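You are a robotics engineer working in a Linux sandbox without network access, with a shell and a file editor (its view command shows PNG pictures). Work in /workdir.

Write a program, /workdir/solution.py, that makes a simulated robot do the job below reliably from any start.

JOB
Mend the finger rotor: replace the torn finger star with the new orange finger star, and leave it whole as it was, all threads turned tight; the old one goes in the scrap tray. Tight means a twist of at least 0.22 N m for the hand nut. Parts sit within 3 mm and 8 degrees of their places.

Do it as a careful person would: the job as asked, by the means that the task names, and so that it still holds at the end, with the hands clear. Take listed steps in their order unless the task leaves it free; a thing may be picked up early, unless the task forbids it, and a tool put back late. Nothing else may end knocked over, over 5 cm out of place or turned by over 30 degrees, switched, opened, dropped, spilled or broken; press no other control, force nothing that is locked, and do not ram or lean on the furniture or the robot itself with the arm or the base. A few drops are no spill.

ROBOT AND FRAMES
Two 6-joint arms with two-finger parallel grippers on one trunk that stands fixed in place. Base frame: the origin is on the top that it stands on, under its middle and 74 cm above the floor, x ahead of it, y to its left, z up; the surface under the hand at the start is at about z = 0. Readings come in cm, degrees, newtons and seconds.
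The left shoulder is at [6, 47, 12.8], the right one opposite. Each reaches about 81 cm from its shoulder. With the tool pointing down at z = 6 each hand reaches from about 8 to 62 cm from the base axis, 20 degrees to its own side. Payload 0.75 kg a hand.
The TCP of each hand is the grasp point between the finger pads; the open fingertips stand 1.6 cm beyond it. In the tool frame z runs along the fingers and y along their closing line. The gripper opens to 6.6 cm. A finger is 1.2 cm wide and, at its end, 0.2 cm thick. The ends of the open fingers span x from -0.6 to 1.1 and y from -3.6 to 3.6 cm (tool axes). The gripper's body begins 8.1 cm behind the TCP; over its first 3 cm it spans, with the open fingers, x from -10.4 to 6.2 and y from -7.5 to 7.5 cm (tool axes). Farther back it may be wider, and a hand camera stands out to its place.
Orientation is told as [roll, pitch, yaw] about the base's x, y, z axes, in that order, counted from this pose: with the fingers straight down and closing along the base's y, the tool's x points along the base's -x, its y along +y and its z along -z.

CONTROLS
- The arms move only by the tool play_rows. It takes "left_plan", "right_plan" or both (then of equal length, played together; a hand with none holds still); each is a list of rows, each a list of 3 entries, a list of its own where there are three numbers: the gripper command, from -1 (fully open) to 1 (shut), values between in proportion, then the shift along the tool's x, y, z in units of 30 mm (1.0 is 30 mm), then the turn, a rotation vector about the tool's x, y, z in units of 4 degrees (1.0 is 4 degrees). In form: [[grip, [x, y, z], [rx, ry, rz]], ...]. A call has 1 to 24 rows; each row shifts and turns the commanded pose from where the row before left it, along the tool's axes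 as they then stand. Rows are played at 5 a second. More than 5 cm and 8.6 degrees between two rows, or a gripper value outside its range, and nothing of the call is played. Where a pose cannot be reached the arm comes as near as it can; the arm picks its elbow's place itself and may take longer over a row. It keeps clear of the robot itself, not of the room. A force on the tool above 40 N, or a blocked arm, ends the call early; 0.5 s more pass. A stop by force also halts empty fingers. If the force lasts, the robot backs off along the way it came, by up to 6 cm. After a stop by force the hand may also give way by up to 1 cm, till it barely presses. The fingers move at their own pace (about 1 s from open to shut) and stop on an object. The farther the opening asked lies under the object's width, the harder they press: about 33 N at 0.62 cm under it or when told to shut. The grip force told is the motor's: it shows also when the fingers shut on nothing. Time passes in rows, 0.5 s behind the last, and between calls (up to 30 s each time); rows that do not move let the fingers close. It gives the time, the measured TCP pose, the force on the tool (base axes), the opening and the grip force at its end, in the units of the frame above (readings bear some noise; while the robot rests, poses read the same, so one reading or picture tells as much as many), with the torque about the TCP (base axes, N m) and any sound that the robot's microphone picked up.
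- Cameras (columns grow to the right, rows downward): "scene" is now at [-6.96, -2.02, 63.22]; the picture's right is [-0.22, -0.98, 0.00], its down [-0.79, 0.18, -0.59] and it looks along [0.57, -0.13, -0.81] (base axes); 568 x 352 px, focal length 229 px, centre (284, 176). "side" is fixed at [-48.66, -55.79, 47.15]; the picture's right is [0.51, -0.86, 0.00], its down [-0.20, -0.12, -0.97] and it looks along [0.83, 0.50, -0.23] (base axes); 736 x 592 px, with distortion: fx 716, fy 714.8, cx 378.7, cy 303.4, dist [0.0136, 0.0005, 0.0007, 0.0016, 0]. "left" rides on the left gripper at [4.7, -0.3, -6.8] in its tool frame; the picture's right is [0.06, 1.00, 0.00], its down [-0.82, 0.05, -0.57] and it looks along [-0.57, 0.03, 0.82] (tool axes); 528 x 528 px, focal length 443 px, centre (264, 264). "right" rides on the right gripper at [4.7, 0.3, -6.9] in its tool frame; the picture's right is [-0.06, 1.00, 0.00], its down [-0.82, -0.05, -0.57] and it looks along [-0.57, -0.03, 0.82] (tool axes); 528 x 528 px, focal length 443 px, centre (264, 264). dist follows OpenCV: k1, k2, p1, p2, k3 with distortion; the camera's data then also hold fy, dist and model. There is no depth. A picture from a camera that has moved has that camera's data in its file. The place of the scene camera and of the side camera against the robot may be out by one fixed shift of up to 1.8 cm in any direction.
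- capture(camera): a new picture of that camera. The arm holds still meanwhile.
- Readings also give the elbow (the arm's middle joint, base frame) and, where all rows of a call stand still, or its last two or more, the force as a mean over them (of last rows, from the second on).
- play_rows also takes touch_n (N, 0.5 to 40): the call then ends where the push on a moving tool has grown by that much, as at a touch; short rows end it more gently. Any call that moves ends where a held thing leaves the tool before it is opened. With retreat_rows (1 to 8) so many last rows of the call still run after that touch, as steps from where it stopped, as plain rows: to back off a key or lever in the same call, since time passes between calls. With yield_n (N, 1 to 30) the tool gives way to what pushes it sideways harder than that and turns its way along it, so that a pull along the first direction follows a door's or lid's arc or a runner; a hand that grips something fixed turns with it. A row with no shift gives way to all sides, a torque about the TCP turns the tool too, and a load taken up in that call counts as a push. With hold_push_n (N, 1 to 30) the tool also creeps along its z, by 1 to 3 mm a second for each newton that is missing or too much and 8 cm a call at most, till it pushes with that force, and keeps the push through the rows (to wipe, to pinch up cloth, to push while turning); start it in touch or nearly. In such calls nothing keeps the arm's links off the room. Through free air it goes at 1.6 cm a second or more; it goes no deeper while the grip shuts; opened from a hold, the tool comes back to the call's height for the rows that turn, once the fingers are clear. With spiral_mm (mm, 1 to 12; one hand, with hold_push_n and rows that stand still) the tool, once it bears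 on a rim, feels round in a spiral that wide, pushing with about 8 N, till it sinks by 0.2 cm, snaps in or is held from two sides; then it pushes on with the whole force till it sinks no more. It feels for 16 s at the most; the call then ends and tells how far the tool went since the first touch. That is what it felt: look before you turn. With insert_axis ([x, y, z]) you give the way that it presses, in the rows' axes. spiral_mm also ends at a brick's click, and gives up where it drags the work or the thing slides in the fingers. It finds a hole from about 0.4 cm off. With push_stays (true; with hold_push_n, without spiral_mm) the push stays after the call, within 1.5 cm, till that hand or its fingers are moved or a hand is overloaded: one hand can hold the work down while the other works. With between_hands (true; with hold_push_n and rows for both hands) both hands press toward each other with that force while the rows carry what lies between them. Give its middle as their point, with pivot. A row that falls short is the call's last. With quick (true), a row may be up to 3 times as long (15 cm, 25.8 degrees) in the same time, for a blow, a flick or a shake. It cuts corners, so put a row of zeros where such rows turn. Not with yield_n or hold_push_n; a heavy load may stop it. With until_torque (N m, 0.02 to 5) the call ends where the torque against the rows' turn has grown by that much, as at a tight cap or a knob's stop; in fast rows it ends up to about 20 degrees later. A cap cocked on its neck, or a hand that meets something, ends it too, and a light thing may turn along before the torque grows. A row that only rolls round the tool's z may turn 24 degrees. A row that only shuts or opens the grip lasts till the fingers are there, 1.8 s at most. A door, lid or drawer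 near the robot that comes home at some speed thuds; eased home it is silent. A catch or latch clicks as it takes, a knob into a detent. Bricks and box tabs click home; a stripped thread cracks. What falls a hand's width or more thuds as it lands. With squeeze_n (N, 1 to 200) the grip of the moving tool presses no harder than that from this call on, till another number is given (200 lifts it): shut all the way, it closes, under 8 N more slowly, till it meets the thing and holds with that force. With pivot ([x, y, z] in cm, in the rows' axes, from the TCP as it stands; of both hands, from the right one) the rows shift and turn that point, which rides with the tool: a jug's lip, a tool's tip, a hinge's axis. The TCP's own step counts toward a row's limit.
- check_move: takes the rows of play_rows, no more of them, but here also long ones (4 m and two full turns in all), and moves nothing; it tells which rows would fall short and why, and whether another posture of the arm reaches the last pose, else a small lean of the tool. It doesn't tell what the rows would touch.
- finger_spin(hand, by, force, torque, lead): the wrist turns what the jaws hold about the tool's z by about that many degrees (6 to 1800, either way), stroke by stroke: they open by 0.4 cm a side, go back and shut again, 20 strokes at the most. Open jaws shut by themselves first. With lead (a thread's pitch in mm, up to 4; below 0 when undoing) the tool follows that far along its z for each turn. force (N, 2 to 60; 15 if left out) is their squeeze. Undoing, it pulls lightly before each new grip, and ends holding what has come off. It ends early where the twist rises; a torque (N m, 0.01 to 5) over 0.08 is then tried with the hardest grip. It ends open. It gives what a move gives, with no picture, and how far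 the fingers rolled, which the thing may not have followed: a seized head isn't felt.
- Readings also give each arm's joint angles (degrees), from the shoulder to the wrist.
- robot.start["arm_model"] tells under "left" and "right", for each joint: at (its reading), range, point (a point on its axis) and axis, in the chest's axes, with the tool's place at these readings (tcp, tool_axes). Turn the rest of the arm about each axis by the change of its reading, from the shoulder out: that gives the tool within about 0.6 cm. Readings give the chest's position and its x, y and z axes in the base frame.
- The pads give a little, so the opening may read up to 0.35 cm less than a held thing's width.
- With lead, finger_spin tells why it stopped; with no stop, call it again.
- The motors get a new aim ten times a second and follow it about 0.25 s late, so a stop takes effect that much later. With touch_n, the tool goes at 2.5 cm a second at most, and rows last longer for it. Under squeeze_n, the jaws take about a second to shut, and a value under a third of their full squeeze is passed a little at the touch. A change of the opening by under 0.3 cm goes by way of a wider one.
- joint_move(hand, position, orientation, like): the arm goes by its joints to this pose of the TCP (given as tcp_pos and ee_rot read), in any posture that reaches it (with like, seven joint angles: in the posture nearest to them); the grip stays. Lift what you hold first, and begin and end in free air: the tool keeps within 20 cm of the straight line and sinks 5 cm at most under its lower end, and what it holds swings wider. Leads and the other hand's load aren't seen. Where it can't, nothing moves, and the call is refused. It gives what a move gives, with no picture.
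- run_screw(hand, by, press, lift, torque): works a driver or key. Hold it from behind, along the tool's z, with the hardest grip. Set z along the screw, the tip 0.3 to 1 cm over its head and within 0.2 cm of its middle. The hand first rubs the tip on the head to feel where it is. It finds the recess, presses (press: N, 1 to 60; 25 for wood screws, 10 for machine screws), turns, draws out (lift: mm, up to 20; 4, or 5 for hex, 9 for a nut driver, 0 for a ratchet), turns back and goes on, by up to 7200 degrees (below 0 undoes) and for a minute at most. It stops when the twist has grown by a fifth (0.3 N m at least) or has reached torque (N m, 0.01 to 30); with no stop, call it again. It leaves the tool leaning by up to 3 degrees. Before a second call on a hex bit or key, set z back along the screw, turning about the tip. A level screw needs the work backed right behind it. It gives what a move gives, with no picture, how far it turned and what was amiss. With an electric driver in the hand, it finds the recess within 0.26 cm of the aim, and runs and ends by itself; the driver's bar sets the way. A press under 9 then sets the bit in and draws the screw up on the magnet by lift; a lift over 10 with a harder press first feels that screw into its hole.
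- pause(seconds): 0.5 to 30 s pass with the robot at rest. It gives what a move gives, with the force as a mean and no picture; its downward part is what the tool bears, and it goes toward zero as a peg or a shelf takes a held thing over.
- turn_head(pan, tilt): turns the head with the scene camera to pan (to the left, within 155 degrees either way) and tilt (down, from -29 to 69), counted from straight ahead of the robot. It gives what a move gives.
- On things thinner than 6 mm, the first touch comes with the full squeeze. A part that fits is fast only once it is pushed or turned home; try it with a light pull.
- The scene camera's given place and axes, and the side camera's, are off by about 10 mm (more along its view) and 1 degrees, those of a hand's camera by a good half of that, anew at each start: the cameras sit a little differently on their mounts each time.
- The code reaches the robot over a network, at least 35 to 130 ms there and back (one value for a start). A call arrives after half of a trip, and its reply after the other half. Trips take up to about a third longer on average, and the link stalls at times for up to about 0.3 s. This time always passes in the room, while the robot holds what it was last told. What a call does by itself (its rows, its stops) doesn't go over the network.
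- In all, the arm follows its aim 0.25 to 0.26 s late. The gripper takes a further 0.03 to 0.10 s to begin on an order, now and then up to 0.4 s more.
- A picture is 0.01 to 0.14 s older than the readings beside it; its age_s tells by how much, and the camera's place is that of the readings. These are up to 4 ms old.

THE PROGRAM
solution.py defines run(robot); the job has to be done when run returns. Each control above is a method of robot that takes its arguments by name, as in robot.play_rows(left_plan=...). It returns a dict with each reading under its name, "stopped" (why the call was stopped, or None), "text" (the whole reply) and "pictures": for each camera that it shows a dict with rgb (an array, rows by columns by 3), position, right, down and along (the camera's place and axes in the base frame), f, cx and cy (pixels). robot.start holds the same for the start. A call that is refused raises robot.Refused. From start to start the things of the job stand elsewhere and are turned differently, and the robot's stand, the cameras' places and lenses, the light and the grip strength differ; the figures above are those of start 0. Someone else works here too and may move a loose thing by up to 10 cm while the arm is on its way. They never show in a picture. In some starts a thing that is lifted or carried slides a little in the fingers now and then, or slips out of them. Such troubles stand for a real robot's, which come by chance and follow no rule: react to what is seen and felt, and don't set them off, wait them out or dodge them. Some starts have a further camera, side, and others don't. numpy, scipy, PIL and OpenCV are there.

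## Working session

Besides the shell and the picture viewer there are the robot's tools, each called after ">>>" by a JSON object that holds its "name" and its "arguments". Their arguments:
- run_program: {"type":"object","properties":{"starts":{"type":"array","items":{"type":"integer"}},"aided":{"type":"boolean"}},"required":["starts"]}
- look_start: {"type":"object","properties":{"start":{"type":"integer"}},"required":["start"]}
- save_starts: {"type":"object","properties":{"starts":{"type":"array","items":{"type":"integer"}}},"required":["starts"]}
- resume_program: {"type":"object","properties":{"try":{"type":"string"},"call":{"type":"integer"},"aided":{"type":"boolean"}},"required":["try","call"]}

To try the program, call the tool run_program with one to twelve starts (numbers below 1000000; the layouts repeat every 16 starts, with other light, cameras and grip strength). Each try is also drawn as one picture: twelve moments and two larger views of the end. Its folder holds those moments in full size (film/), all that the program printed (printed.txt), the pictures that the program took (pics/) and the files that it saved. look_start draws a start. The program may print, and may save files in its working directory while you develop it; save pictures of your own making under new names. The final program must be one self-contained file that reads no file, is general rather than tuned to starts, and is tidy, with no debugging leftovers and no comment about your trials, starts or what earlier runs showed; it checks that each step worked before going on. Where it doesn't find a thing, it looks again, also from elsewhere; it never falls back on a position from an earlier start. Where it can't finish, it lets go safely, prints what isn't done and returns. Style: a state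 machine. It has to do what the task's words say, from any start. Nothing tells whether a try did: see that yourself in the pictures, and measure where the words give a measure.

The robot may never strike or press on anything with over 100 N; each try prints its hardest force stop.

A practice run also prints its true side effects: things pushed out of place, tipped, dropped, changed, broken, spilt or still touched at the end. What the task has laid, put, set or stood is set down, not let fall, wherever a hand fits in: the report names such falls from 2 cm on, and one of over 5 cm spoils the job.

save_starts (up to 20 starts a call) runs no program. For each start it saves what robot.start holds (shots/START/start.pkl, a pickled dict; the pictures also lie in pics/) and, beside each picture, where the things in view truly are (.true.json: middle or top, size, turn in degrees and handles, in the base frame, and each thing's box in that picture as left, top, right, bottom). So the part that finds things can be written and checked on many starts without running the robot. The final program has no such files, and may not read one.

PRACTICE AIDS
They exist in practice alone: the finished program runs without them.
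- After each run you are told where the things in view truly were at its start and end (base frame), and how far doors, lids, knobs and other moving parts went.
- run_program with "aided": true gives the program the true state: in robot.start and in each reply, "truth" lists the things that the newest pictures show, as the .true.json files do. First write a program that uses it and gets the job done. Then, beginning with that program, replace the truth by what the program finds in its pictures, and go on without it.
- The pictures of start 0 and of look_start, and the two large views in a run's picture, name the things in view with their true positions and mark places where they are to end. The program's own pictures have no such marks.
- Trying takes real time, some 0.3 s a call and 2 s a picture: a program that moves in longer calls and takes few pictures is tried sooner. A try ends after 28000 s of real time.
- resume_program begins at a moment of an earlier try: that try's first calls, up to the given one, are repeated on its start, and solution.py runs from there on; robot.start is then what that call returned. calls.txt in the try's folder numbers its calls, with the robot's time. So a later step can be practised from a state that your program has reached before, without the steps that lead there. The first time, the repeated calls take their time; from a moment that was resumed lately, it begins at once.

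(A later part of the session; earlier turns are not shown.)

```bash
cd /workdir && cat src/p5_bench.py
```

```text
# -------------------------------------------------------------------- bench

STAR_REACH, FINGER_WIDTH = 7.9, 1.0
PITCHES = (0, -15, 15, -27, 27, -36, 36)


def fingers_of(kind):
    return [shape for shape in kind.shapes if isinstance(shape, Rod)]


def posts_of(model):
    """Upright cylinders (x, y, radius, top) that stand for a model."""
    rows = []
    for shapes, T in model:
        for shape in shapes:
            if isinstance(shape, Rod):
                rows += [(x, y, 0.6, z + 0.55) for x, y, z in apply(T, shape.spine(np.linspace(2.6, 7.1, 5)))]
                continue
            middle = shape.corners.mean(0)
            radius = np.linalg.norm(shape.corners - middle, axis=1).max()
            if radius < 3:
                x, y, z = apply(T, np.r_[middle, (shape.low + shape.high) / 2])
                half, sine = (shape.high - shape.low) / 2, np.sin(tilt_of(T))
                rows.append((x, y, radius + half * sine, z + half * abs(T[2, 2]) + radius * sine))
            else:
                rim = np.vstack([shape.rim(shape.corners)[0][::2], shape.corners])
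                rows += [(x, y, 0.2, z) for x, y, z in apply(T, shape.lifted(rim, shape.high))]
    return np.array(rows)


def leaflet_posts(T):
    """Upright cylinders that stand for the leaflet, which leans back from its lower edge."""
    foot = grid(np.arange(0, LEAFLET_DEPTH + 1, 2.0), span(LEAFLET_WIDTH / 2, 2.1), [0.0])
    tops = np.minimum(LEAFLET_SLOPE * (foot[:, 0] + 1.5), LEAFLET_HEIGHT)
    return np.c_[apply(T, foot)[:, :2], np.full(len(foot), 2.2), tops]


def balls_of(kind):
    """Balls (x, y, z, radius) round the underside of a part."""
    body = kind.shapes[0]
    rim = Prism.lifted(circle(np.linalg.norm(body.corners, axis=1).max() - 0.5, 12), 0.5)
    fingers = [rod.spine(np.linspace(2.6, 7.1, 5)) for rod in fingers_of(kind)]
    points = np.vstack([rim, 0.5 * UP] + fingers)
    return np.c_[points, np.full(len(points), 0.55)]


@functools.lru_cache
def hand_balls(opening):
    """Balls round a gripper's fingers, camera and body, in its tool frame."""
    rows = []
    for up in np.linspace(0.15, 9.7, 9):
        xs = np.linspace(Jaw.FAR - Jaw.FAR_SLOPE * up, Jaw.NEAR + Jaw.NEAR_SLOPE * up, 2 + int(up / 3))
        ys = opening / 2 + np.array([Jaw.INNER_SLOPE * up, Jaw.THICK + Jaw.OUTER_SLOPE * up])
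        rows.append(grid(xs, np.r_[ys, -ys], [Jaw.TIP - up], [0.15]))
    rows.append(grid(np.linspace(3.5, 7.5, 3), np.linspace(-2, 2, 3), [-5.7], [1.0]))
    rows.append(grid(np.linspace(-9.4, 5.2, 9), np.linspace(-6.5, 6.5, 8), [-9.1], [1.0]))
    return np.vstack(rows + [grid([0], [0], [-14, -17, -20], [4.5])])


def moved_balls(T, balls):
    return np.c_[apply(T, balls[:, :3]), balls[:, 3]]


def around(T, obstacles):
    """Which obstacles are near enough to matter to a hand in the pose T."""
    return np.linalg.norm(obstacles[:, :2] - T[:2, 3], axis=1) - obstacles[:, 2] < 28


def open_for(name):
    return min(KINDS[name].width + 2.0, Arm.FULL_OPENING)


def grips_at(sites, height, opening, pitches):
    """The tool poses with the fingertips so high over these sites, pitched by so many degrees."""
    balls = hand_balls(opening)
    pitched = [pose(height * UP, turn((0, pitch * DEG, 0))) @ tool_down(Jaw.TIP * UP, 0) for pitch in pitches]
    return [site @ S for S in pitched if (apply(S, balls[:, :3])[:, 2] > balls[:, 3]).all() for site in sites]


def grips_on(name, T, pitches=(0,)):
    """The tool poses in which the jaws take a part that lies so by its middle."""
    kind = KINDS[name]
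    sites = [upright(T[:3, 3], yaw_of(T) + yaw * DEG) for yaw in range(0, 360, 60 if kind.hexed else 30)]
    return grips_at(sites, kind.pinch, open_for(name), pitches)


def finger_grips(name, T, picture):
    """The tool poses in which the jaws take a star that lies so by a finger which the picture shows to be whole."""
    sites = []
    for rod in fingers_of(KINDS[name]):
        points = apply(T, rod.spine(np.linspace(4.6, 7, 5)))
        if (picture.lookup(picture.tint, picture.project(points)) == rod.tint).all():
            x, y, _ = points[1] - points[0]
            sites += [upright(points[2] - Rod.HEIGHT * UP, np.arctan2(y, x) + yaw) for yaw in (0, np.pi)]
    return grips_at(sites, 0.4, open_for(name), PITCHES)


def room_at(points, obstacles):
    """How far each point is from the nearest obstacle, seen from above."""
    return (np.linalg.norm(points[:, None, :2] - obstacles[:, :2], axis=2) - obstacles[:, 2]).min(1)


class Bench:
    """What is known of the things on the table, and the room that they leave the hands."""
    CELLS = grid(np.arange(0, 62, 1.5), np.arange(-58, 58, 1.5), [0.0])

    def __init__(self, arms):
        self.arms, self.stack = arms, list(TORN)
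        self.loose = {}  # the poses of the parts on the table; None for one that is missing
        self.last_seen, self.finger_grips = {}, {}
        self.rotor = self.tray = self.leaflet = None
        self.cluttered = np.zeros(len(self.CELLS), bool)

    def note_part(self, name, T, picture=None):
        """Note where a part lies; with a hand's picture of it, also by which fingers it can be taken."""
        self.loose[name] = self.last_seen[name] = T
        self.finger_grips[name] = finger_grips(name, T, picture) if picture else []
        self.cluttered &= np.linalg.norm(self.CELLS - T[:3, 3], axis=1) > KINDS[name].radius + 4.5

    def lose(self, name, T):
        """Note that a part, last known to be at T, has yet to be seen again."""
        self.loose[name], self.last_seen[name] = None, T

    def is_vacant(self, T, name):
        """Whether a part seen at T cannot be the rotor, the robot or another part that is known."""
        taken = [(S, 3) for other, S in self.loose.items() if other != name and S is not None]
        taken += [(self.rotor, 6), (pose(), 6)] + [(pose(arm.chain.shoulder), 13) for arm in self.arms]
        return all(apart(T, S) > radius for S, radius in taken)

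    def is_at_rotor(self, T):
        """Whether a star lying at T reaches over the rotor's foot."""
        return apart(T, self.rotor) < 13

    def propped(self, T, eye):
        """Poses of a star with one side up on the rotor's foot, which the eye sees about where it sees T."""
        axis, sight = np.cross(UP, unit((T - self.rotor)[:3, 3] * (1, 1, 0))), eye - T[:3, 3]
        tilts = (10 * DEG, 20 * DEG) if self.is_at_rotor(T) and tilt_of(T) < 3 * DEG else ()
        return [twist(np.r_[5 * np.sin(tilt) * sight / sight[2], tilt * axis], T[:3, 3]) @ T for tilt in tilts]

    def in_tray(self, name):
        T = self.loose.get(name)
        return T is not None and apart(T, self.tray) < 4.5 and T[2, 3] < TRAY_FLOOR + 1

    def model(self, *left_out):
        """The known things."""
        things = placed(rotor_model(self.stack) + [(SHAFT, pose())], self.rotor)
        things += [(KINDS[name].shapes, T) for name, T in self.loose.items() if name not in left_out and T is not None]
        return things + ([] if self.tray is None else [(TRAY, self.tray)])

    def posts(self, *left_out):
        trunk = [(0, 0, 5.5, 10), (0, 0, 3.5, 60)]
        shoulders = [(*arm.chain.shoulder[:2], *size) for arm in self.arms for size in ((13, 3), (9, 15))]
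        leaflet = [] if self.leaflet is None else [leaflet_posts(self.leaflet)]
        return np.vstack([trunk, shoulders, posts_of(self.model(*left_out))] + leaflet)

    def obstacles(self, *left_out):
        """The known things, and whatever else was seen on the table."""
        top = LEAFLET_HEIGHT if self.leaflet is None else 9
        return np.vstack([self.posts(*left_out), self.CELLS[self.cluttered][:, [0, 1, 2, 2]] + (0, 0, 0.7, top)])

    def map_clutter(self, picture):
        """Note where the picture shows something other than bare table and known things."""
        balls = [(x, y, z, radius + 2) for x, y, radius, top in self.posts() if top < 30
                 for z in np.arange(0, top + 1, 2.0)]
        balls.append((*self.tray[:3, 3], 0.6 * TRAY_SIDE))
        for arm in self.arms:
            bones = arm.chain.bones(arm.tool)
            balls += [(*p, 9) for a, b in zip(bones, bones[1:]) for p in np.linspace(a, b, 10)]
        grey = cv2.GaussianBlur(picture.rgb.mean(2), (0, 0), 1)
        busy = (np.hypot(*np.gradient(grey)) > 0.035) | (picture.tint != PALE)
        pixels = picture.project(self.CELLS)
        seen = picture.lookup(1 - blots(picture, np.array(balls)), pixels) > 0
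        self.cluttered[seen] = picture.lookup(cv2.dilate(busy.astype(np.uint8), np.ones((3, 3))), pixels)[seen] > 0

    @staticmethod
    def encounters(arm, T, opening, obstacles, laden=False):
        """For each ball round the hand in the pose T and each obstacle near it: the gap between them
        as seen from above, and how far the hand would have to rise for the ball to pass over."""
        _, elbow, wrist, _ = arm.chain.bones(T)
        balls = [moved_balls(T, hand_balls(round(opening, 1))), np.c_[np.linspace(wrist, elbow, 7), np.full(7, 4.0)]]
        if laden:
            balls.append(moved_balls(T @ arm.in_hand, balls_of(KINDS[arm.load])))
        x, y, z, radius = np.vstack(balls).T[:, :, None]
        ox, oy, width, top = obstacles[around(T, obstacles)].T
        return np.hypot(x - ox, y - oy) - radius - width, top - z + radius

    def elbow_room(self, arm, T, opening, obstacles):
        """How near the hand in this pose comes to anything that it does not pass over."""
        gap, rise = self.encounters(arm, T, opening, obstacles)
        return gap[rise > -0.8].min(initial=9)

    def ratings(self, arm, poses, opening, obstacles, retreat=5.5 * UP):
        """For each pose of the hand: high for room, an upright hand and little turning; -inf if it will not do."""
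        rated = np.full(len(poses), -np.inf)
        for k, T in enumerate(poses):
            if arm.reaches(T) and arm.reaches(shifted(T, retreat)):
                places = [T, shifted(T, retreat * (1, 1, 0))] if retreat[:2].any() else [T]
                room, roll = min(self.elbow_room(arm, S, opening, obstacles) for S in places), arm.chain.guess(T)[5]
                if room > 0.3:
                    rated[k] = (min(room, 3) + 5 * min(room - 1.3, 0) - 0.2 * abs(roll - arm.q[5]) - 0.2 * abs(roll)
                                - np.linalg.norm(lean_of(T)) / (6 * DEG))
        return rated

    def way_out(self, name, T):
        """The shift that gets a part lying at T out from under the rotor's fingers, past other things if it can."""
        radius, away = KINDS[name].radius, (T - self.rotor)[:3, 3] * (1, 1, 0)
        needed = STAR_REACH + radius + 0.4
        if np.linalg.norm(away) >= needed:
            return np.zeros(3)
        ways = needed * turn(np.outer(span(45, 15) * DEG, UP)) @ unit(away) - away
        obstacles = self.obstacles(name)
        room = room_at(T[:3, 3] + ways, obstacles[obstacles[:, 3] > 1.3]) - radius
        return ways[np.argmax(room.clip(max=0) - 0.3 * np.linalg.norm(ways, axis=1))]

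    def grips(self, name, T, by_finger):
        return self.finger_grips[name] if by_finger else grips_on(name, T, PITCHES)

    def best_grip(self, arm, name, T, *left_out, by_finger=False):
        """The best pose in which the arm can take the part lying at T, with its rating."""
        poses, obstacles = self.grips(name, T, by_finger), self.obstacles(name, *left_out)
        rated = self.ratings(arm, poses, open_for(name), obstacles, self.way_out(name, T) + 5.5 * UP)
        return (rated.max(), poses[rated.argmax()]) if poses else (-np.inf, None)

    def in_the_way(self, name):
        """The loose part that keeps the hands from this one."""
        for other, arm in itertools.product(self.loose, self.arms):
            if np.isfinite(self.best_grip(arm, name, self.loose[name], other)[0]):
                return other
        self.lose(name, self.loose[name])
        raise Trouble(f"no hand can get at the {name}")

    def route(self, arm, goal):
        """Poses that take the hand across to over the goal, as low as things allow; or None."""
        start, obstacles = arm.tool, self.obstacles()
        a, b = start[:3, 3], goal[:3, 3]
        # what the hand is close to already, and cannot rise over, must not bar its way out
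        gap, rise = self.encounters(arm, start, arm.opening, obstacles, bool(arm.load))
        gap = np.where(a[2] + rise + 0.3 > arm.chain.ceiling(start), gap, np.inf).min(0)
        obstacles[around(start, obstacles), 2] -= (0.6 - gap).clip(min=0)
        rolled = (arm.chain.guess(goal, margin=0)[5] - arm.q[5]) * np.sign(arm.chain.axes[5, 2])
        about = rolled + arm.chain.bearing(b) - arm.chain.bearing(a)
        swing = about + wrap(yaw_of(goal) - yaw_of(start) - about)
        tipping = lean_of(goal) - lean_of(start)
        lowest = 4 + Jaw.TIP + (KINDS[arm.load].pinch if arm.load else 0)
        aside = np.cross(UP, unit((b - a) * (1, 1, 0)))
        for margin, bow, turning in itertools.product((1.8, 0.3), (0, 8, -8, 16, -16), ((0, 1), (0.5, 1), (0, 0.5))):
            length = apart(start, goal) + 2 * abs(bow)
            turns = np.hypot(swing, np.linalg.norm(tipping)) / np.ptp(turning)
            u = np.linspace(0, 1, 2 + int(max(length / 1.5, turns / (7 * DEG))))
            points = a + np.outer(u, b - a) + np.outer(bow * np.sin(np.pi * u), aside)
            poses = [tool_down(p, yaw_of(start) + swing * k, lean_of(start) + tipping * k)
                     for p, k in zip(points, np.interp(u, turning, (0, 1)))]
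            ceiling = np.array([arm.chain.ceiling(T) for T in poses])
            if ceiling.min() < min(lowest, a[2] - 0.5):
                continue
            floor = points[:, 2] + [rise[gap < margin].max(initial=-99) + min(margin, 1.5) for gap, rise in (
                self.encounters(arm, T, arm.opening, obstacles, bool(arm.load)) for T in poses)]
            ramp = (floor - 1.5 * (np.abs(u - u[:, None]) * max(length, 6) - 1.5).clip(min=0)).max(1)
            heights = np.minimum(np.maximum(np.maximum(ramp, points[:, 2]), lowest), ceiling)
            poses = [at_height(T, z) for T, z in zip(poses, heights)]
            if (floor <= ceiling).all() and all(arm.chain.guess(T, margin=0) is not None for T in poses):
                return poses
        return None

    def can_go(self, arm, T):
        return (arm.reaches(T) and self.elbow_room(arm, T, arm.opening, self.obstacles()) > 1.5
                and self.route(arm, T) is not None)

    def travel(self, arm, goal):
        poses = self.route(arm, goal) if arm.reaches(goal) else None
        if poses is None:
            raise Trouble(f"the {arm.side} hand has no free way to {np.round(goal[:3, 3], 1)}")
        if poses[0][2, 3] > arm.tool[2, 3] + 0.3:
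            arm.move(poses[0], step=2)
        arm.glide(poses[1:])
        if poses[-1][2, 3] > goal[2, 3] + 0.05:
            arm.move(goal, step=2.5)

    def best_stand(self, giver, taker, p):
        """The best pose for the giver's load at the point p, for the taker to fetch it from; with its rating."""
        name, obstacles = giver.load, self.obstacles()
        stands = [upright(p, yaw * DEG) for yaw in range(0, 360, 15)]
        rated = self.ratings(giver, [T @ inv(giver.in_hand) for T in stands], open_for(name), obstacles)
        if taker and rated.max() > -np.inf:
            fetching = [self.best_grip(taker, name, T)[0] for T in stands[:4]]
            rated = np.minimum(rated, np.tile(fetching, 6)) + 0.2 * rated
        return rated.max(), stands[rated.argmax()]

    def free_stand(self, giver, taker, near):
        """A pose on bare table for the giver's load, from which the taker can fetch it; with its rating."""
        kind, obstacles = KINDS[giver.load], self.obstacles()
        spots = grid(np.arange(2, 56.0), np.arange(-44, 45.0), [0.0])
        far = {arm: np.linalg.norm((spots - arm.chain.shoulder)[:, :2], axis=1) for arm in self.arms}
        stretch = np.maximum(far[giver], far[taker])
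        room = room_at(spots, obstacles) - kind.radius
        room[np.abs(apply(inv(self.tray), spots)).max(1) < TRAY_SIDE / 2] = -1
        cost = np.linalg.norm(spots - near, axis=1) + 12 * ((2.5 if kind.radius > 7 else 7.5) - room).clip(min=0)
        cost += 8 * (stretch - 57).clip(min=0)
        if giver is taker:  # keep out of the strip that both arms reach
            cost += 3 * (66 + kind.radius - np.maximum(*far.values())).clip(min=0)
        cost[(room < 0.8) | (stretch > 66)] = np.inf
        best = (-np.inf, None)
        for _ in range(12):
            if np.isinf(cost.min()) or best[0] > 1.5:
                break
            p = spots[cost.argmin()]
            best = max(best, self.best_stand(giver, taker, p), key=lambda rated: rated[0])
            cost[np.linalg.norm(spots - p, axis=1) < 2.5] = np.inf
        return best
```

```bash
cd /workdir && cat src/p2_shapes.py src/p3b_find.py
```

```text
# ------------------------------------------------------------------ shapes
# A shape tells its outline as seen from an eye (points, their tangents, the way
# out of the body, the tint inside) and which points it hides from that eye.

ANY, GREEN, WARM, BLUE, RED, DARK, PALE = range(7)


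def hexagon(across_flats):
    return circle(across_flats / np.sqrt(3), 6)


def circle(radius, n=48, lobe=0.0):
    a = np.arange(n) * 2 * np.pi / n
    return (radius + lobe * np.cos(6 * a))[:, None] * np.c_[np.cos(a), np.sin(a)]


def rectangle(a, b):
    return np.array([[a, b], [-a, b], [-a, -b], [a, -b]]) / 2


def behind_solid(normals, offsets, eye, points):
    """Whether the sight lines to the points pass through a convex solid."""
    along = (points - eye) @ normals.T
    along[np.abs(along) < 1e-9] = 1e-9
    t = (offsets - normals @ eye) / along
    enter = np.where(along < 0, t, 0).max(1).clip(min=0)
    return enter < np.where(along > 0, t, 1).min(1).clip(max=1)


class Outline:
    """Collects outline samples."""

    def __init__(self):
        self.rows = []

    def add(self, points, tangent, out, tint):
        self.rows.append((points, np.broadcast_to(tangent, points.shape),
                          np.broadcast_to(out, points.shape), np.full(len(points), tint)))

    def arrays(self):
        return [np.concatenate(column) for column in zip(*self.rows)]


class Rod:
    """One tapered finger of a star."""
    ROOT, TIP, HEIGHT = 1.8, 7.5, 0.625

    def __init__(self, angle, tint, length=TIP):
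        self.way, self.tint, self.length = heading(angle), tint, length

    def spine(self, r):
        return self.HEIGHT * UP + np.multiply.outer(r, self.way)

    def radius(self, r):
        return np.interp(r, [self.ROOT, self.TIP], [0.532, 0.364])

    def edges(self, eye):
        found = Outline()
        r = np.arange(self.ROOT + 0.6, self.length - 0.3, 0.31)
        end = self.spine(self.length)
        side = unit(np.cross(self.way, end - eye))
        for s in (side, -side):
            found.add(self.spine(r) + np.outer(self.radius(r), s), self.way, s, self.tint)
        if self.length == self.TIP:
            sight = unit(end - eye)
            out = unit(self.way - (self.way @ sight) * sight)
            across = np.cross(self.way, side)
            across *= np.sign(across @ out)
            tip = max(end + 0.285 * across, end - 0.2 * self.way + 0.364 * across, key=lambda p: p @ out)
            found.add(np.tile(tip, (3, 1)), side, out, self.tint)
        return found.arrays()

    def hides(self, eye, points):
        sight, origin = unit(points - eye), eye - self.HEIGHT * UP
        b = sight @ self.way
        r = (origin @ self.way - b * (sight @ origin)) / np.maximum(1 - b * b, 1e-6)
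        r = r.clip(self.ROOT, self.length - 0.2)
        nearest = self.spine(r) - eye
        t = (nearest * sight).sum(1)
        gap = np.linalg.norm(nearest - t[:, None] * sight, axis=1)
        return (gap < self.radius(r) + 0.1) & (t < np.linalg.norm(points - eye, axis=1) - 0.1)


class Prism:
    """A polygon drawn out along z; one of many corners counts as round."""

    def __init__(self, corners, low, high, tint, bore=None, crease=False, centre=(0, 0)):
        self.corners, self.low, self.high = corners + centre, low, high
        self.tint, self.bore, self.crease = tint, bore, crease
        hull = corners if len(corners) <= 8 else circle(np.linalg.norm(corners, axis=1).mean(), 16)
        normals = self.normals(hull)
        self.planes = np.vstack([self.lifted(normals, 0), UP, -UP])
        self.offsets = np.r_[(normals * (hull + centre)).sum(1), high, -low] - 0.02

    @staticmethod
    def normals(corners):
        side = np.roll(corners, -1, 0) - corners
        return unit(np.c_[side[:, 1], -side[:, 0]])

    @staticmethod
    def lifted(flat, z):
        return np.c_[flat, np.full(len(flat), z)]

    @classmethod
    def rim(cls, corners):
        """Samples round a polygon, with their outward normals."""
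        normals = cls.normals(corners)
        if len(corners) > 8:
            return corners, unit(normals + np.roll(normals, 1, 0))
        side = np.roll(corners, -1, 0) - corners
        counts = np.clip(np.linalg.norm(side, axis=1) / 0.3, 2, 20).astype(int)
        k = np.repeat(np.arange(len(corners)), counts)
        u = np.concatenate([np.linspace(0.15, 0.85, n) for n in counts])
        return corners[k] + u[:, None] * side[k], normals[k]

    def edges(self, eye):
        found = Outline()

        def add_rim(p, n, z, rise, tint):
            found.add(self.lifted(p, z), np.cross(UP, self.lifted(n, 0)), self.lifted(n, rise), tint)

        p, n = self.rim(self.corners)
        front = ((eye[:2] - p) * n).sum(1) > 0
        for z, rise in ((self.high, 1), (self.low, -1)):
            face_seen = (eye[2] - z) * rise > 0
            add_rim(p[front != face_seen], n[front != face_seen], z, rise, self.tint)
            if face_seen and self.crease:
                add_rim(p[front], n[front], z, 0, ANY)
            if face_seen and self.bore is not None:
                add_rim(*self.rim(self.bore), z, 0, ANY)
        facing = ((eye[:2] - self.corners) * self.normals(self.corners)).sum(1) > 0
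        heights = np.linspace(self.low + 0.2, self.high - 0.2, max(2, int((self.high - self.low) / 0.4)))
        for corner in self.corners[facing != np.roll(facing, 1)]:
            found.add(np.c_[np.tile(corner, (len(heights), 1)), heights], UP,
                      np.r_[corner - self.corners.mean(0), 0], self.tint)
        return found.arrays()

    def hides(self, eye, points):
        return behind_solid(self.planes, self.offsets, eye, points)


class Jaw:
    """One wedge-shaped finger of a gripper, in the tool frame."""
    TIP, FAR, NEAR, THICK = 1.6, -0.2, 0.794, 0.174
    FAR_SLOPE, NEAR_SLOPE, INNER_SLOPE, OUTER_SLOPE = 0.361, 0.197, 0.1, 0.448

    def __init__(self, side, opening):
        self.side, self.half = side, opening / 2 - 0.005

    def edges(self, eye):
        s, found = self.side, Outline()
        far = np.array([self.FAR, s * self.half, self.TIP])
        outer = np.array([self.NEAR, s * (self.half + self.THICK), self.TIP])
        for start, run, out, n in (
                (far, np.array([self.NEAR - self.FAR, 0, 0]), [0, -s, 1.0], 12),
                (far, 5 * np.array([-self.FAR_SLOPE, s * self.INNER_SLOPE, -1]), [-1.0, -s, 0], 25),
                (outer, 2.5 * np.array([self.NEAR_SLOPE, s * self.OUTER_SLOPE, -1]), [1.0, s, 0], 25)):
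            found.add(start + np.outer(np.linspace(0.1, 0.9, n), run), unit(run), out, DARK)
        return found.arrays()

    def hides(self, eye, points):
        s = self.side
        normals = np.array([[0, 0, 1], [-1, 0, self.FAR_SLOPE], [1, 0, self.NEAR_SLOPE],
                            [0, -s, -self.INNER_SLOPE], [0, s, self.OUTER_SLOPE]])
        offsets = normals[:, 2] * self.TIP + [0, -self.FAR, self.NEAR, -self.half, self.half + self.THICK]
        return behind_solid(normals, offsets + 0.08, eye, points)


def jaws(opening):
    return [Jaw(-1, opening), Jaw(1, opening)]


def star(tint, first_deg, length=Rod.TIP):
    fingers = [Rod((first_deg + 60 * k) * DEG, tint, length) for k in range(6)]
    return [Prism(hexagon(3.6), 0, 2.4, tint, hexagon(1.79))] + fingers


# height, radius: its size; width: between the jaws; pinch: height of the fingertips on it;
# hexed: whether it has six sides to be gripped by
Kind = namedtuple("Kind", "shapes tint height radius width pinch hexed")
KINDS = {
    "hand nut": Kind([Prism(circle(1.98, 72, 0.132), 0.69, 2.19, DARK, circle(0.63, 16)),
                      Prism(circle(1.28, 24), 0, 0.69, ANY)], DARK, 2.3, 2.1, 3.75, 0.95, True),
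    "pressure ring": Kind([Prism(circle(2.4), 0, 1.0, ANY, circle(1.035, 24), crease=True)],
                          PALE, 1.0, 2.4, 4.8, 0.35, False),
    "green star": Kind(star(GREEN, 0), GREEN, 2.4, 7.5, 3.6, 1.3, True),
    "spacer": Kind([Prism(circle(1.91), 0, 1.6, PALE, circle(1.03, 24))], PALE, 1.6, 1.9, 3.8, 0.6, False),
    "torn star": Kind(star(WARM, 30), WARM, 2.4, 7.5, 3.6, 1.4, True),
    "new star": Kind(star(WARM, 30), WARM, 2.4, 7.5, 3.6, 1.4, True),
}

# The parts that come off the rotor, from below, and the height of each one's underside.
MENDED = ["new star", "spacer", "green star", "pressure ring", "hand nut"]
TORN = ["torn star"] + MENDED[1:]
SEATS = {"torn star": 11.0, "new star": 11.0, "spacer": 13.4, "green star": 15.0,
         "pressure ring": 17.4, "hand nut": 18.4}
HEX_TOP, THREAD_TOP, SHAFT_TOP, PITCH = 17.9, 19.5, 19.8, 0.175
SHAFT = [Prism(hexagon(1.7), 11.0, HEX_TOP, ANY), Prism(circle(0.6, 16), HEX_TOP, SHAFT_TOP, ANY)]
TRAY_SIDE, TRAY_RIM, TRAY_FLOOR = 20.0, 3.5, 0.4
TRAY = [Prism(rectangle(TRAY_SIDE, TRAY_SIDE), 0.3, TRAY_RIM, RED)]
LEAFLET_WIDTH, LEAFLET_DEPTH, LEAFLET_HEIGHT, LEAFLET_SLOPE = 42.0, 19.3, 27.0, 2.0

PLATE = [Prism(rectangle(9.9, 13.84), 0, 1.18, BLUE)] + [
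    Prism(hexagon(1.18), 1.18, 1.75, ANY, centre=(x, y)) for x in (-3.6, 3.6) for y in (-5.5, 5.5)]
ROTOR_FOOT = [(PLATE, pose())] + [(KINDS[name].shapes, pose((0, 0, z))) for name, z in (
    ("new star", 3.0), ("spacer", 5.4), ("green star", 7.0), ("spacer", 9.4))]


def rotor_model(stack):
    return ROTOR_FOOT + [(KINDS[name].shapes, pose((0, 0, SEATS[name]))) for name in stack]


# ------------------------------------------------------------------ finders
# They redraw a picture as seen from above and slide a pattern over it.

CELL = 0.2
PLAN_X, PLAN_Y = np.arange(-12, 68, CELL), np.arange(-64, 64, CELL)


def plan_view(picture, image, z):
    """The image laid on the height z; its rows run along x and its columns along y."""
    points = grid(PLAN_X, PLAN_Y, [z])
    pixels = picture.project(points)
    seen = picture.within(pixels) & ((points - picture.eye) @ picture.camera[:3, 2] > 1)
    shape = len(PLAN_X), len(PLAN_Y)
    view = cv2.remap(image, pixels.astype(np.float32).reshape(*shape, 2), None, cv2.INTER_LINEAR,
                     borderMode=cv2.BORDER_REPLICATE)
    return view, seen.reshape(shape)


def pattern_plane(radius):
    """The cells round a pattern's middle, as complex numbers."""
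    steps = np.arange(-round(radius / CELL), round(radius / CELL) + 1) * CELL
    return steps[:, None] + 1j * steps


def slide(view, pattern):
    return cv2.filter2D(view.astype(np.float32), -1, pattern.astype(np.float32), borderType=cv2.BORDER_CONSTANT)


def balanced(inside, outside):
    return inside / inside.sum() - outside / outside.sum()


def peaks(scores, yaws, count):
    """The best places in score maps that stand for the yaws, as (score, pose)."""
    best, which, found = np.max(scores, 0), np.argmax(scores, 0), []
    for _ in range(count):
        i, j = np.unravel_index(best.argmax(), best.shape)
        found.append((best[i, j], upright((PLAN_X[i], PLAN_Y[j], 0), yaws[which[i, j]])))
        cv2.circle(best, (int(j), int(i)), int(3 / CELL), -9, -1)
    return found


def matches(view, radius, yaws, pattern, count=1):
    """The best places for a pattern, which tells its inside and its outside among the cells round it."""
    plane = pattern_plane(radius)
    return peaks([slide(view, balanced(*pattern(plane * np.exp(-1j * yaw)))) for yaw in yaws], yaws, count)


def star_places(picture, kind, count):
    def pattern(cells):
        r = np.abs(cells)
        aside = r * np.abs(np.sin(wrap(np.angle(cells / complex(*kind.shapes[1].way[:2])), 60 * DEG)))
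        return (aside < 0.45) & (r < 7.4), (aside > 1) & (r > 3.5) & (r < 9)

    view, seen = plan_view(picture, picture.mask(kind.tint, 0.6), Rod.HEIGHT)
    return matches(view * seen, 9, np.arange(0, 60, 4) * DEG, pattern, count)


def disc_places(picture, kind, count):
    body = kind.shapes[0]
    grey = cv2.GaussianBlur(picture.rgb.mean(2), (0, 0), 0.6)
    view, seen = plan_view(picture, grey, body.high)
    along_x, along_y = np.gradient(cv2.GaussianBlur(view, (0, 0), 0.7))
    slope = (along_x + 1j * along_y) * seen
    field = slope ** 2 / (np.abs(slope) ** 2 + 0.012 ** 2)
    plane = pattern_plane(3.4)
    r, outer, bore = np.abs(plane), *(np.linalg.norm(rim, axis=1).mean() for rim in (body.corners, body.bore))
    rims = np.exp(-((r - outer) / CELL) ** 2) + (kind.tint == PALE) * np.exp(-((r - bore) / CELL) ** 2)
    pattern = rims / rims.sum() * np.exp(2j * np.angle(plane))
    score = slide(field.real, pattern.real) + slide(field.imag, pattern.imag)
    face = (r > bore + 0.2) & (r < outer - 0.2)
    score *= slide(plan_view(picture, picture.mask(kind.tint, 0.6), body.high)[0] * seen, face / face.sum())
    return peaks([score], [0.0], count)


def likely_places(picture, name, count=4):
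    """Where a part may lie on the table, best first."""
    kind = KINDS[name]
    is_star = len(kind.shapes) > 2
    found = (star_places if is_star else disc_places)(picture, kind, count)
    return [T for score, T in found if score > 0.25]


def find_tray(picture):
    """The scrap tray's pose, or None."""
    def pattern(cells):
        out = np.maximum(np.abs(cells.real), np.abs(cells.imag)) - TRAY_SIDE / 2
        return (out < 0) & (out > -2.5), (out > 0) & (out < 2.5)

    view, seen = plan_view(picture, picture.mask(RED, 0.6), TRAY_RIM / 2)
    (score, T), = matches((view - 0.5) * seen, 18, np.arange(-45, 45, 5) * DEG, pattern)
    return fit(picture, [(TRAY, pose())], T, spread(1.5, 0.05, 0.1, 6), (14, 8, 5, 3)).pose if score > 0.4 else None


def find_leaflet(picture):
    """The pose of the middle of the leaflet's lower edge, with x to its back; or None."""
    def pattern(cells):
        band, beyond = np.abs(cells.real) < 4, np.abs(cells.imag) - LEAFLET_WIDTH / 2
        return band & (cells.real > 0) & (beyond < 0), band & (beyond < 5) & ((cells.real < 0) | (beyond > 1.5))

    view, seen = plan_view(picture, cv2.morphologyEx(picture.rgb.mean(2), cv2.MORPH_CLOSE, np.ones((5, 5))), 0)
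    table = np.median(view[seen & (PLAN_X[:, None] > 0)])
    paper = (view / table - 1).clip(0, 0.25) / 0.25
    (score, T), = matches(paper * seen * (PLAN_X[:, None] > 20), 27, span(45, 3) * DEG, pattern)
    return T if score > 0.35 else None


def find_rotor(picture):
    """The whole rotor's pose in a picture of the table, or None."""
    view, seen = plan_view(picture, picture.mask(BLUE, 0.6), 1.2)
    green = plan_view(picture, picture.mask(GREEN, 0.6), 7.6)[0] * seen
    r = np.abs(pattern_plane(14))
    score = slide(view * seen, balanced(r < 7, (r > 10) & (r < 14))) * slide(green, (r < 8) / (r < 8).sum())
    (_, T), = peaks([score], [0.0], 1)
    model = rotor_model(TORN)
    _, T = sweep(picture, model, T, grid(span(5, 0.5), span(5, 0.5), [0]), np.arange(-90, 90, 5) * DEG, 1.5)
    _, T = sweep(picture, model, T, grid(span(1, 0.25), span(1, 0.25), span(3, 1)), span(4, 2) * DEG, 1)
    found = best_fit(fit(picture, model, T @ upright((0, 0, 0), yaw * DEG), spread(1, 1.5, 1.5, 3), (3, 2, 2), height=8)
                     for yaw in (0, -60, 60))
    return found.pose if found.quality > 0.4 else None


def blots(picture, balls):
    """A mask of the balls (x, y, z, radius) in the picture."""
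    mask = np.zeros(picture.tint.shape, np.uint8)
    depths = (balls[:, :3] - picture.eye) @ picture.camera[:3, 2]
    for pixel, depth, radius in zip(picture.project(balls[:, :3]), depths, balls[:, 3]):
        if depth > radius:
            stretch = np.hypot(1, np.linalg.norm(pixel - picture.centre) / picture.f)
            cv2.circle(mask, tuple(int(c) for c in pixel), int(radius / depth * picture.f * min(stretch, 1.5)), 1, -1)
    return mask
```

```bash
cd /workdir && cat src/p1_geom.py src/p3_vision.py
```

```text
"""Mend the finger rotor: swap its torn finger star for the new orange one.

Lengths are in cm; angles are in radians unless a name or call says degrees.
Poses are 4 x 4 matrices in the base frame. A part's own frame has its origin
in the middle of its underside, z up its bore and x toward a corner of its hub.
"""
import copy
import functools
import itertools
from collections import namedtuple

import cv2
import numpy as np
from scipy.optimize import least_squares
from scipy.spatial.transform import Rotation

# ---------------------------------------------------------------- geometry

DEG = np.pi / 180
UP = np.array([0.0, 0.0, 1.0])
TOOL_DOWN = np.diag([-1.0, 1.0, -1.0])


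def pose(p=(0, 0, 0), R=None):
    T = np.eye(4)
    T[:3, 3] = p
    if R is not None:
        T[:3, :3] = R
    return T


def inv(T):
    return pose(-T[:3, :3].T @ T[:3, 3], T[:3, :3].T)


def apply(T, X):
    return np.asarray(X, float) @ T[:3, :3].T + T[:3, 3]


def unit(v):
    return v / np.maximum(np.linalg.norm(v, axis=-1, keepdims=True), 1e-9)


def turn(rotvec):
    return Rotation.from_rotvec(rotvec).as_matrix()


def upright(p, yaw=0.0):
    return pose(p, turn(yaw * UP))


def tool_down(p, yaw, lean=np.zeros(3)):
    """A tool that points down but for the rotation vector lean, its camera looking along the heading yaw."""
    return pose(p, turn(lean) @ turn(yaw * UP) @ TOOL_DOWN)


def lean_of(T):
    """The rotation vector by which a pose's z leans from the vertical, be it up or down."""
    axis = np.cross(UP, T[:3, 2]) * np.sign(T[2, 2])
    return unit(axis) * np.arccos(min(abs(T[2, 2]), 1))


def yaw_of(T):
    level = turn(-lean_of(T)) @ T[:3, 1]
    return np.arctan2(-level[0], level[1])


def tilt_of(T):
    return np.arccos(np.clip(T[2, 2], -1, 1))


def shifted(T, d):
    return pose(d) @ T


def at_height(T, z):
    return shifted(T, (0, 0, z - T[2, 3]))


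def twist(x, pivot=np.zeros(3)):
    """The motion that shifts the pivot by x[:3] and turns about it by x[3:]."""
    R = turn(x[3:])
    return pose(pivot + x[:3] - R @ pivot, R)


def difference(A, B):
    """Shift and rotation vector that take pose B to pose A."""
    return np.r_[A[:3, 3] - B[:3, 3], Rotation.from_matrix(A[:3, :3] @ B[:3, :3].T).as_rotvec()]


def spread(flat, height, tilt_deg, yaw_deg):
    """Standard deviations for the six freedoms of a pose."""
    return np.array([flat, flat, height, tilt_deg * DEG, tilt_deg * DEG, yaw_deg * DEG])


def wrap(angle, period=2 * np.pi):
    return (angle + period / 2) % period - period / 2


def heading(angle):
    return np.array([np.cos(angle), np.sin(angle), 0.0])


def apart(A, B):
    """Distance between two poses, seen from above."""
    return np.linalg.norm(A[:2, 3] - B[:2, 3])


# ------------------------------------------------------------------ vision
# An item is a list of shapes with a pose; a model is a list of items.

Fit = namedtuple("Fit", "pose quality count covariance")


class Picture:
    """A white-balanced picture with a tint for each pixel, and the camera's pose."""

    def __init__(self, shot, camera):
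        self.f, self.centre = shot["f"], np.array([shot["cx"], shot["cy"]]) - 0.5
        self.camera = camera
        rgb = shot["rgb"].astype(np.float32)
        some = rgb[::4, ::4].reshape(-1, 3)
        top = some.max(1)
        grey = some[(top > 50) & (top < 245) & (top - some.min(1) < 0.25 * top)]
        white = np.median(grey, 0) if len(grey) > 100 else np.float32(140)
        self.rgb = cv2.GaussianBlur(rgb / white, (0, 0), 0.7)
        self.hue, saturation, value = cv2.split(cv2.cvtColor(self.rgb, cv2.COLOR_RGB2HSV))
        chroma = saturation * value
        vivid = (saturation > 0.4) & (chroma >= 0.22)
        self.tint = np.zeros(value.shape, np.uint8)
        self.tint[(saturation < 0.3) & (value >= 0.5)] = PALE
        self.tint[(value < 0.5) & (chroma < 0.22)] = DARK
        for tint, low, high in ((RED, -1, 11), (WARM, 11, 42), (GREEN, 95, 165), (BLUE, 190, 240), (RED, 345, 361)):
            self.tint[vivid & (self.hue >= low) & (self.hue < high)] = tint
        self.size = np.array(value.shape[::-1])

    @staticmethod
    def told_pose(shot):
        axes = np.array([shot["right"], shot["down"], shot["along"]]).T
        return pose(shot["position"], Rotation.from_matrix(axes).as_matrix())

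    def taken_from(self, camera):
        """The same picture, with the camera's pose told in another frame."""
        picture = copy.copy(self)
        picture.camera = camera
        return picture

    @property
    def eye(self):
        return self.camera[:3, 3]

    def project(self, points):
        local = apply(inv(self.camera), points)
        return local[..., :2] / np.maximum(local[..., 2:], 0.5) * self.f + self.centre

    def within(self, pixels, margin=0):
        return ((pixels >= margin) & (pixels <= self.size - 1 - margin)).all(-1)

    def lookup(self, image, pixels):
        """An image's values at the pixels, zero outside."""
        at = np.rint(pixels).clip(0, self.size - 1).astype(int)
        return image[at[..., 1], at[..., 0]] * self.within(pixels)

    def mask(self, tint, blur):
        return cv2.GaussianBlur((self.tint == tint).astype(np.float32), (0, 0), blur)

    def directions(self, points, tangents, outs):
        """Pixels of outline samples, with their unit tangents and outward normals."""
        pixels = self.project(points)
        tangent = unit(self.project(points + 0.01 * tangents) - pixels)
        normal = np.c_[tangent[:, 1], -tangent[:, 0]]
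        normal *= np.sign(((self.project(points + 0.01 * outs) - pixels) * normal).sum(1))[:, None]
        return pixels, tangent, normal

    def nearest_edges(self, pixels, tangent, normal, tints, reach):
        """For each sample the offset of the likeliest edge along its normal, and a weight."""
        steps = np.arange(-reach - 3, reach + 4.0)
        grid = (pixels[:, None] + steps[:, None] * normal[:, None]).astype(np.float32)
        aside = tangent[:, None].astype(np.float32)
        profile = sum(cv2.remap(self.rgb, grid + k * aside, None, cv2.INTER_LINEAR,
                                borderMode=cv2.BORDER_REPLICATE) for k in (-1, 0, 1)) / 3
        seen = cv2.remap(self.tint, grid, None, cv2.INTER_NEAREST, borderMode=cv2.BORDER_REPLICATE)
        slope = np.linalg.norm(profile[:, 2:] - profile[:, :-2], axis=2)
        before, here, after = slope[:, 1:-3], slope[:, 2:-2], slope[:, 3:-1]
        wanted = tints[:, None]
        suits = np.where(wanted == ANY, 0.6, (seen[:, :-6] == wanted) * np.where(seen[:, 6:] == wanted, 0.25, 1))
        score = ((here >= before) & (here >= after) & (here > 0.04)) * suits * np.minimum(here, 0.35)
        score *= np.exp(-0.5 * (steps[3:-3] / reach) ** 2)
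        best = np.arange(len(pixels)), score.argmax(1)
        a, b, c = before[best], here[best], after[best]
        offset = steps[best[1] + 3] + (0.5 * (a - c) / np.minimum(a - 2 * b + c, -1e-6)).clip(-1, 1)
        return offset, np.clip(score[best] / 0.2, 0, 1)


def placed(model, T):
    return [(shapes, T @ where) for shapes, where in model]


def hidden(model, eye, points):
    covered = np.zeros(len(points), bool)
    for shapes, T in model:
        local_eye, local = apply(inv(T), eye), apply(inv(T), points)
        for shape in shapes:
            covered |= shape.hides(local_eye, local)
    return covered


def outline(model, eye, blockers=()):
    """The outline samples of a model that neither it nor the blockers hide."""
    singles = [([shape], T) for shapes, T in model for shape in shapes]
    found, owners = Outline(), []
    for k, ((shape,), T) in enumerate(singles):
        points, tangents, outs, tints = shape.edges(apply(inv(T), eye))
        found.rows.append((apply(T, points), tangents @ T[:3, :3].T, outs @ T[:3, :3].T, tints))
        owners += [k] * len(points)
    columns, owners = found.arrays(), np.array(owners)
    covered = hidden(blockers, eye, columns[0])
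    for k, single in enumerate(singles):
        covered |= hidden([single], eye, columns[0]) & (owners != k)
    return [column[~covered] for column in columns]


def fit(picture, model, T, sigma, reaches=(8, 5, 3, 2, 2), blockers=(), height=0.0):
    """Refine the model's pose T on the picture's edges.

    sigma says how far the pose may be off, about the point so high on the model's axis.
    The quality is the share of the visible outline that lies on edges.
    """
    pivot, prior, x = apply(T, height * UP), np.diag(1 / np.square(sigma)), np.zeros(6)
    for reach in reaches:
        points, tangents, outs, tints = outline(placed(model, twist(x, pivot) @ T), picture.eye, blockers)
        pixels, tangent, normal = picture.directions(points, tangents, outs)
        local = apply(inv(picture.camera), points)
        keep = picture.within(pixels, 4) & (local[:, 2] > 2)
        if keep.sum() < 10:
            return Fit(T, 0.0, 0, np.linalg.inv(prior))
        points, local, normal = points[keep], local[keep], normal[keep]
        offset, weight = picture.nearest_edges(pixels[keep], tangent[keep], normal, tints[keep], reach)
        pull = np.c_[normal, -(normal * local[:, :2]).sum(1) / local[:, 2]] * picture.f / local[:, 2:]
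        pull = pull @ picture.camera[:3, :3].T
        J, step = np.c_[pull, np.cross(points - pivot - x[:3], pull)], np.zeros(6)
        for scale in (reach, reach / 2, max(0.6, reach / 4), max(0.6, reach / 4)):
            w = weight / (1 + ((offset - J @ step) / scale) ** 2) ** 2 / 1.5 ** 2
            information = J.T @ (J * w[:, None]) + prior
            step = np.linalg.solve(information, J.T @ (w * offset) - prior @ x)
        x = np.r_[x[:3] + step[:3], Rotation.from_matrix(turn(step[3:]) @ turn(x[3:])).as_rotvec()]
    good = (weight > 0.1) & (np.abs(offset - J @ step) < 1.2)
    return Fit(twist(x, pivot) @ T, good.mean(), int(good.sum()), np.linalg.inv(information))


def best_fit(fits):
    return max(fits, key=lambda found: found.quality)


def grid(*axes):
    return np.stack(np.meshgrid(*axes, indexing="ij"), -1).reshape(-1, len(axes))


def span(half, step):
    return np.arange(-half, half + step / 2, step)


def colour_probes(model):
    """Points in the coloured bodies of a model, with their tints."""
    points, tints = [], []
    for shapes, T in model:
        for shape in shapes:
            if isinstance(shape, Rod):
                inside = shape.spine(np.linspace(2.5, shape.length - 0.2, 7))
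            elif shape.tint == BLUE:
                inside = shape.lifted(0.93 * shape.rim(shape.corners)[0][::2], shape.high)
            else:
                continue
            points.append(apply(T, inside))
            tints += [shape.tint] * len(inside)
    return np.vstack(points), np.array(tints)


def sweep(picture, model, T, shifts, yaws, blur):
    """The shift and turn of the model that puts most of it on its colours, with that share."""
    points, tints = colour_probes(model)
    masks = {tint: picture.mask(tint, blur) for tint in set(tints)}
    best = (-1.0, T)
    for yaw in yaws:
        turned = T @ upright((0, 0, 0), yaw)
        pixels = picture.project(apply(turned, points) + shifts[:, None])
        score = sum(picture.lookup(mask, pixels[:, tints == tint]).sum(1) for tint, mask in masks.items())
        if score.max() / len(points) > best[0]:
            best = (score.max() / len(points), shifted(turned, shifts[score.argmax()]))
    return best


def fit_mount(picture, opening):
    """The fit of the jaws in a hand's picture whose camera pose is given in the tool frame."""
    model = [(jaws(opening), pose())]
    points, tangents, outs, _ = outline(model, picture.eye)
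    normal = picture.directions(points, tangents, outs)[2]
    shifts = grid(span(1.6, 0.1), span(1.6, 0.1), span(2.25, 0.25)) @ picture.camera[:3, :3].T
    pixels, dark = picture.project(points[::2] + shifts[:, None]), picture.mask(DARK, 3)
    inner, outer = pixels - 5 * normal[::2], pixels + 5 * normal[::2]
    score = ((picture.lookup(dark, inner) - picture.lookup(dark, outer)) * picture.within(outer)).sum(1)
    return fit(picture, model, pose(shifts[score.argmax()]), spread(1, 1, 1, 1), (12, 8, 5, 3, 2, 2))
```

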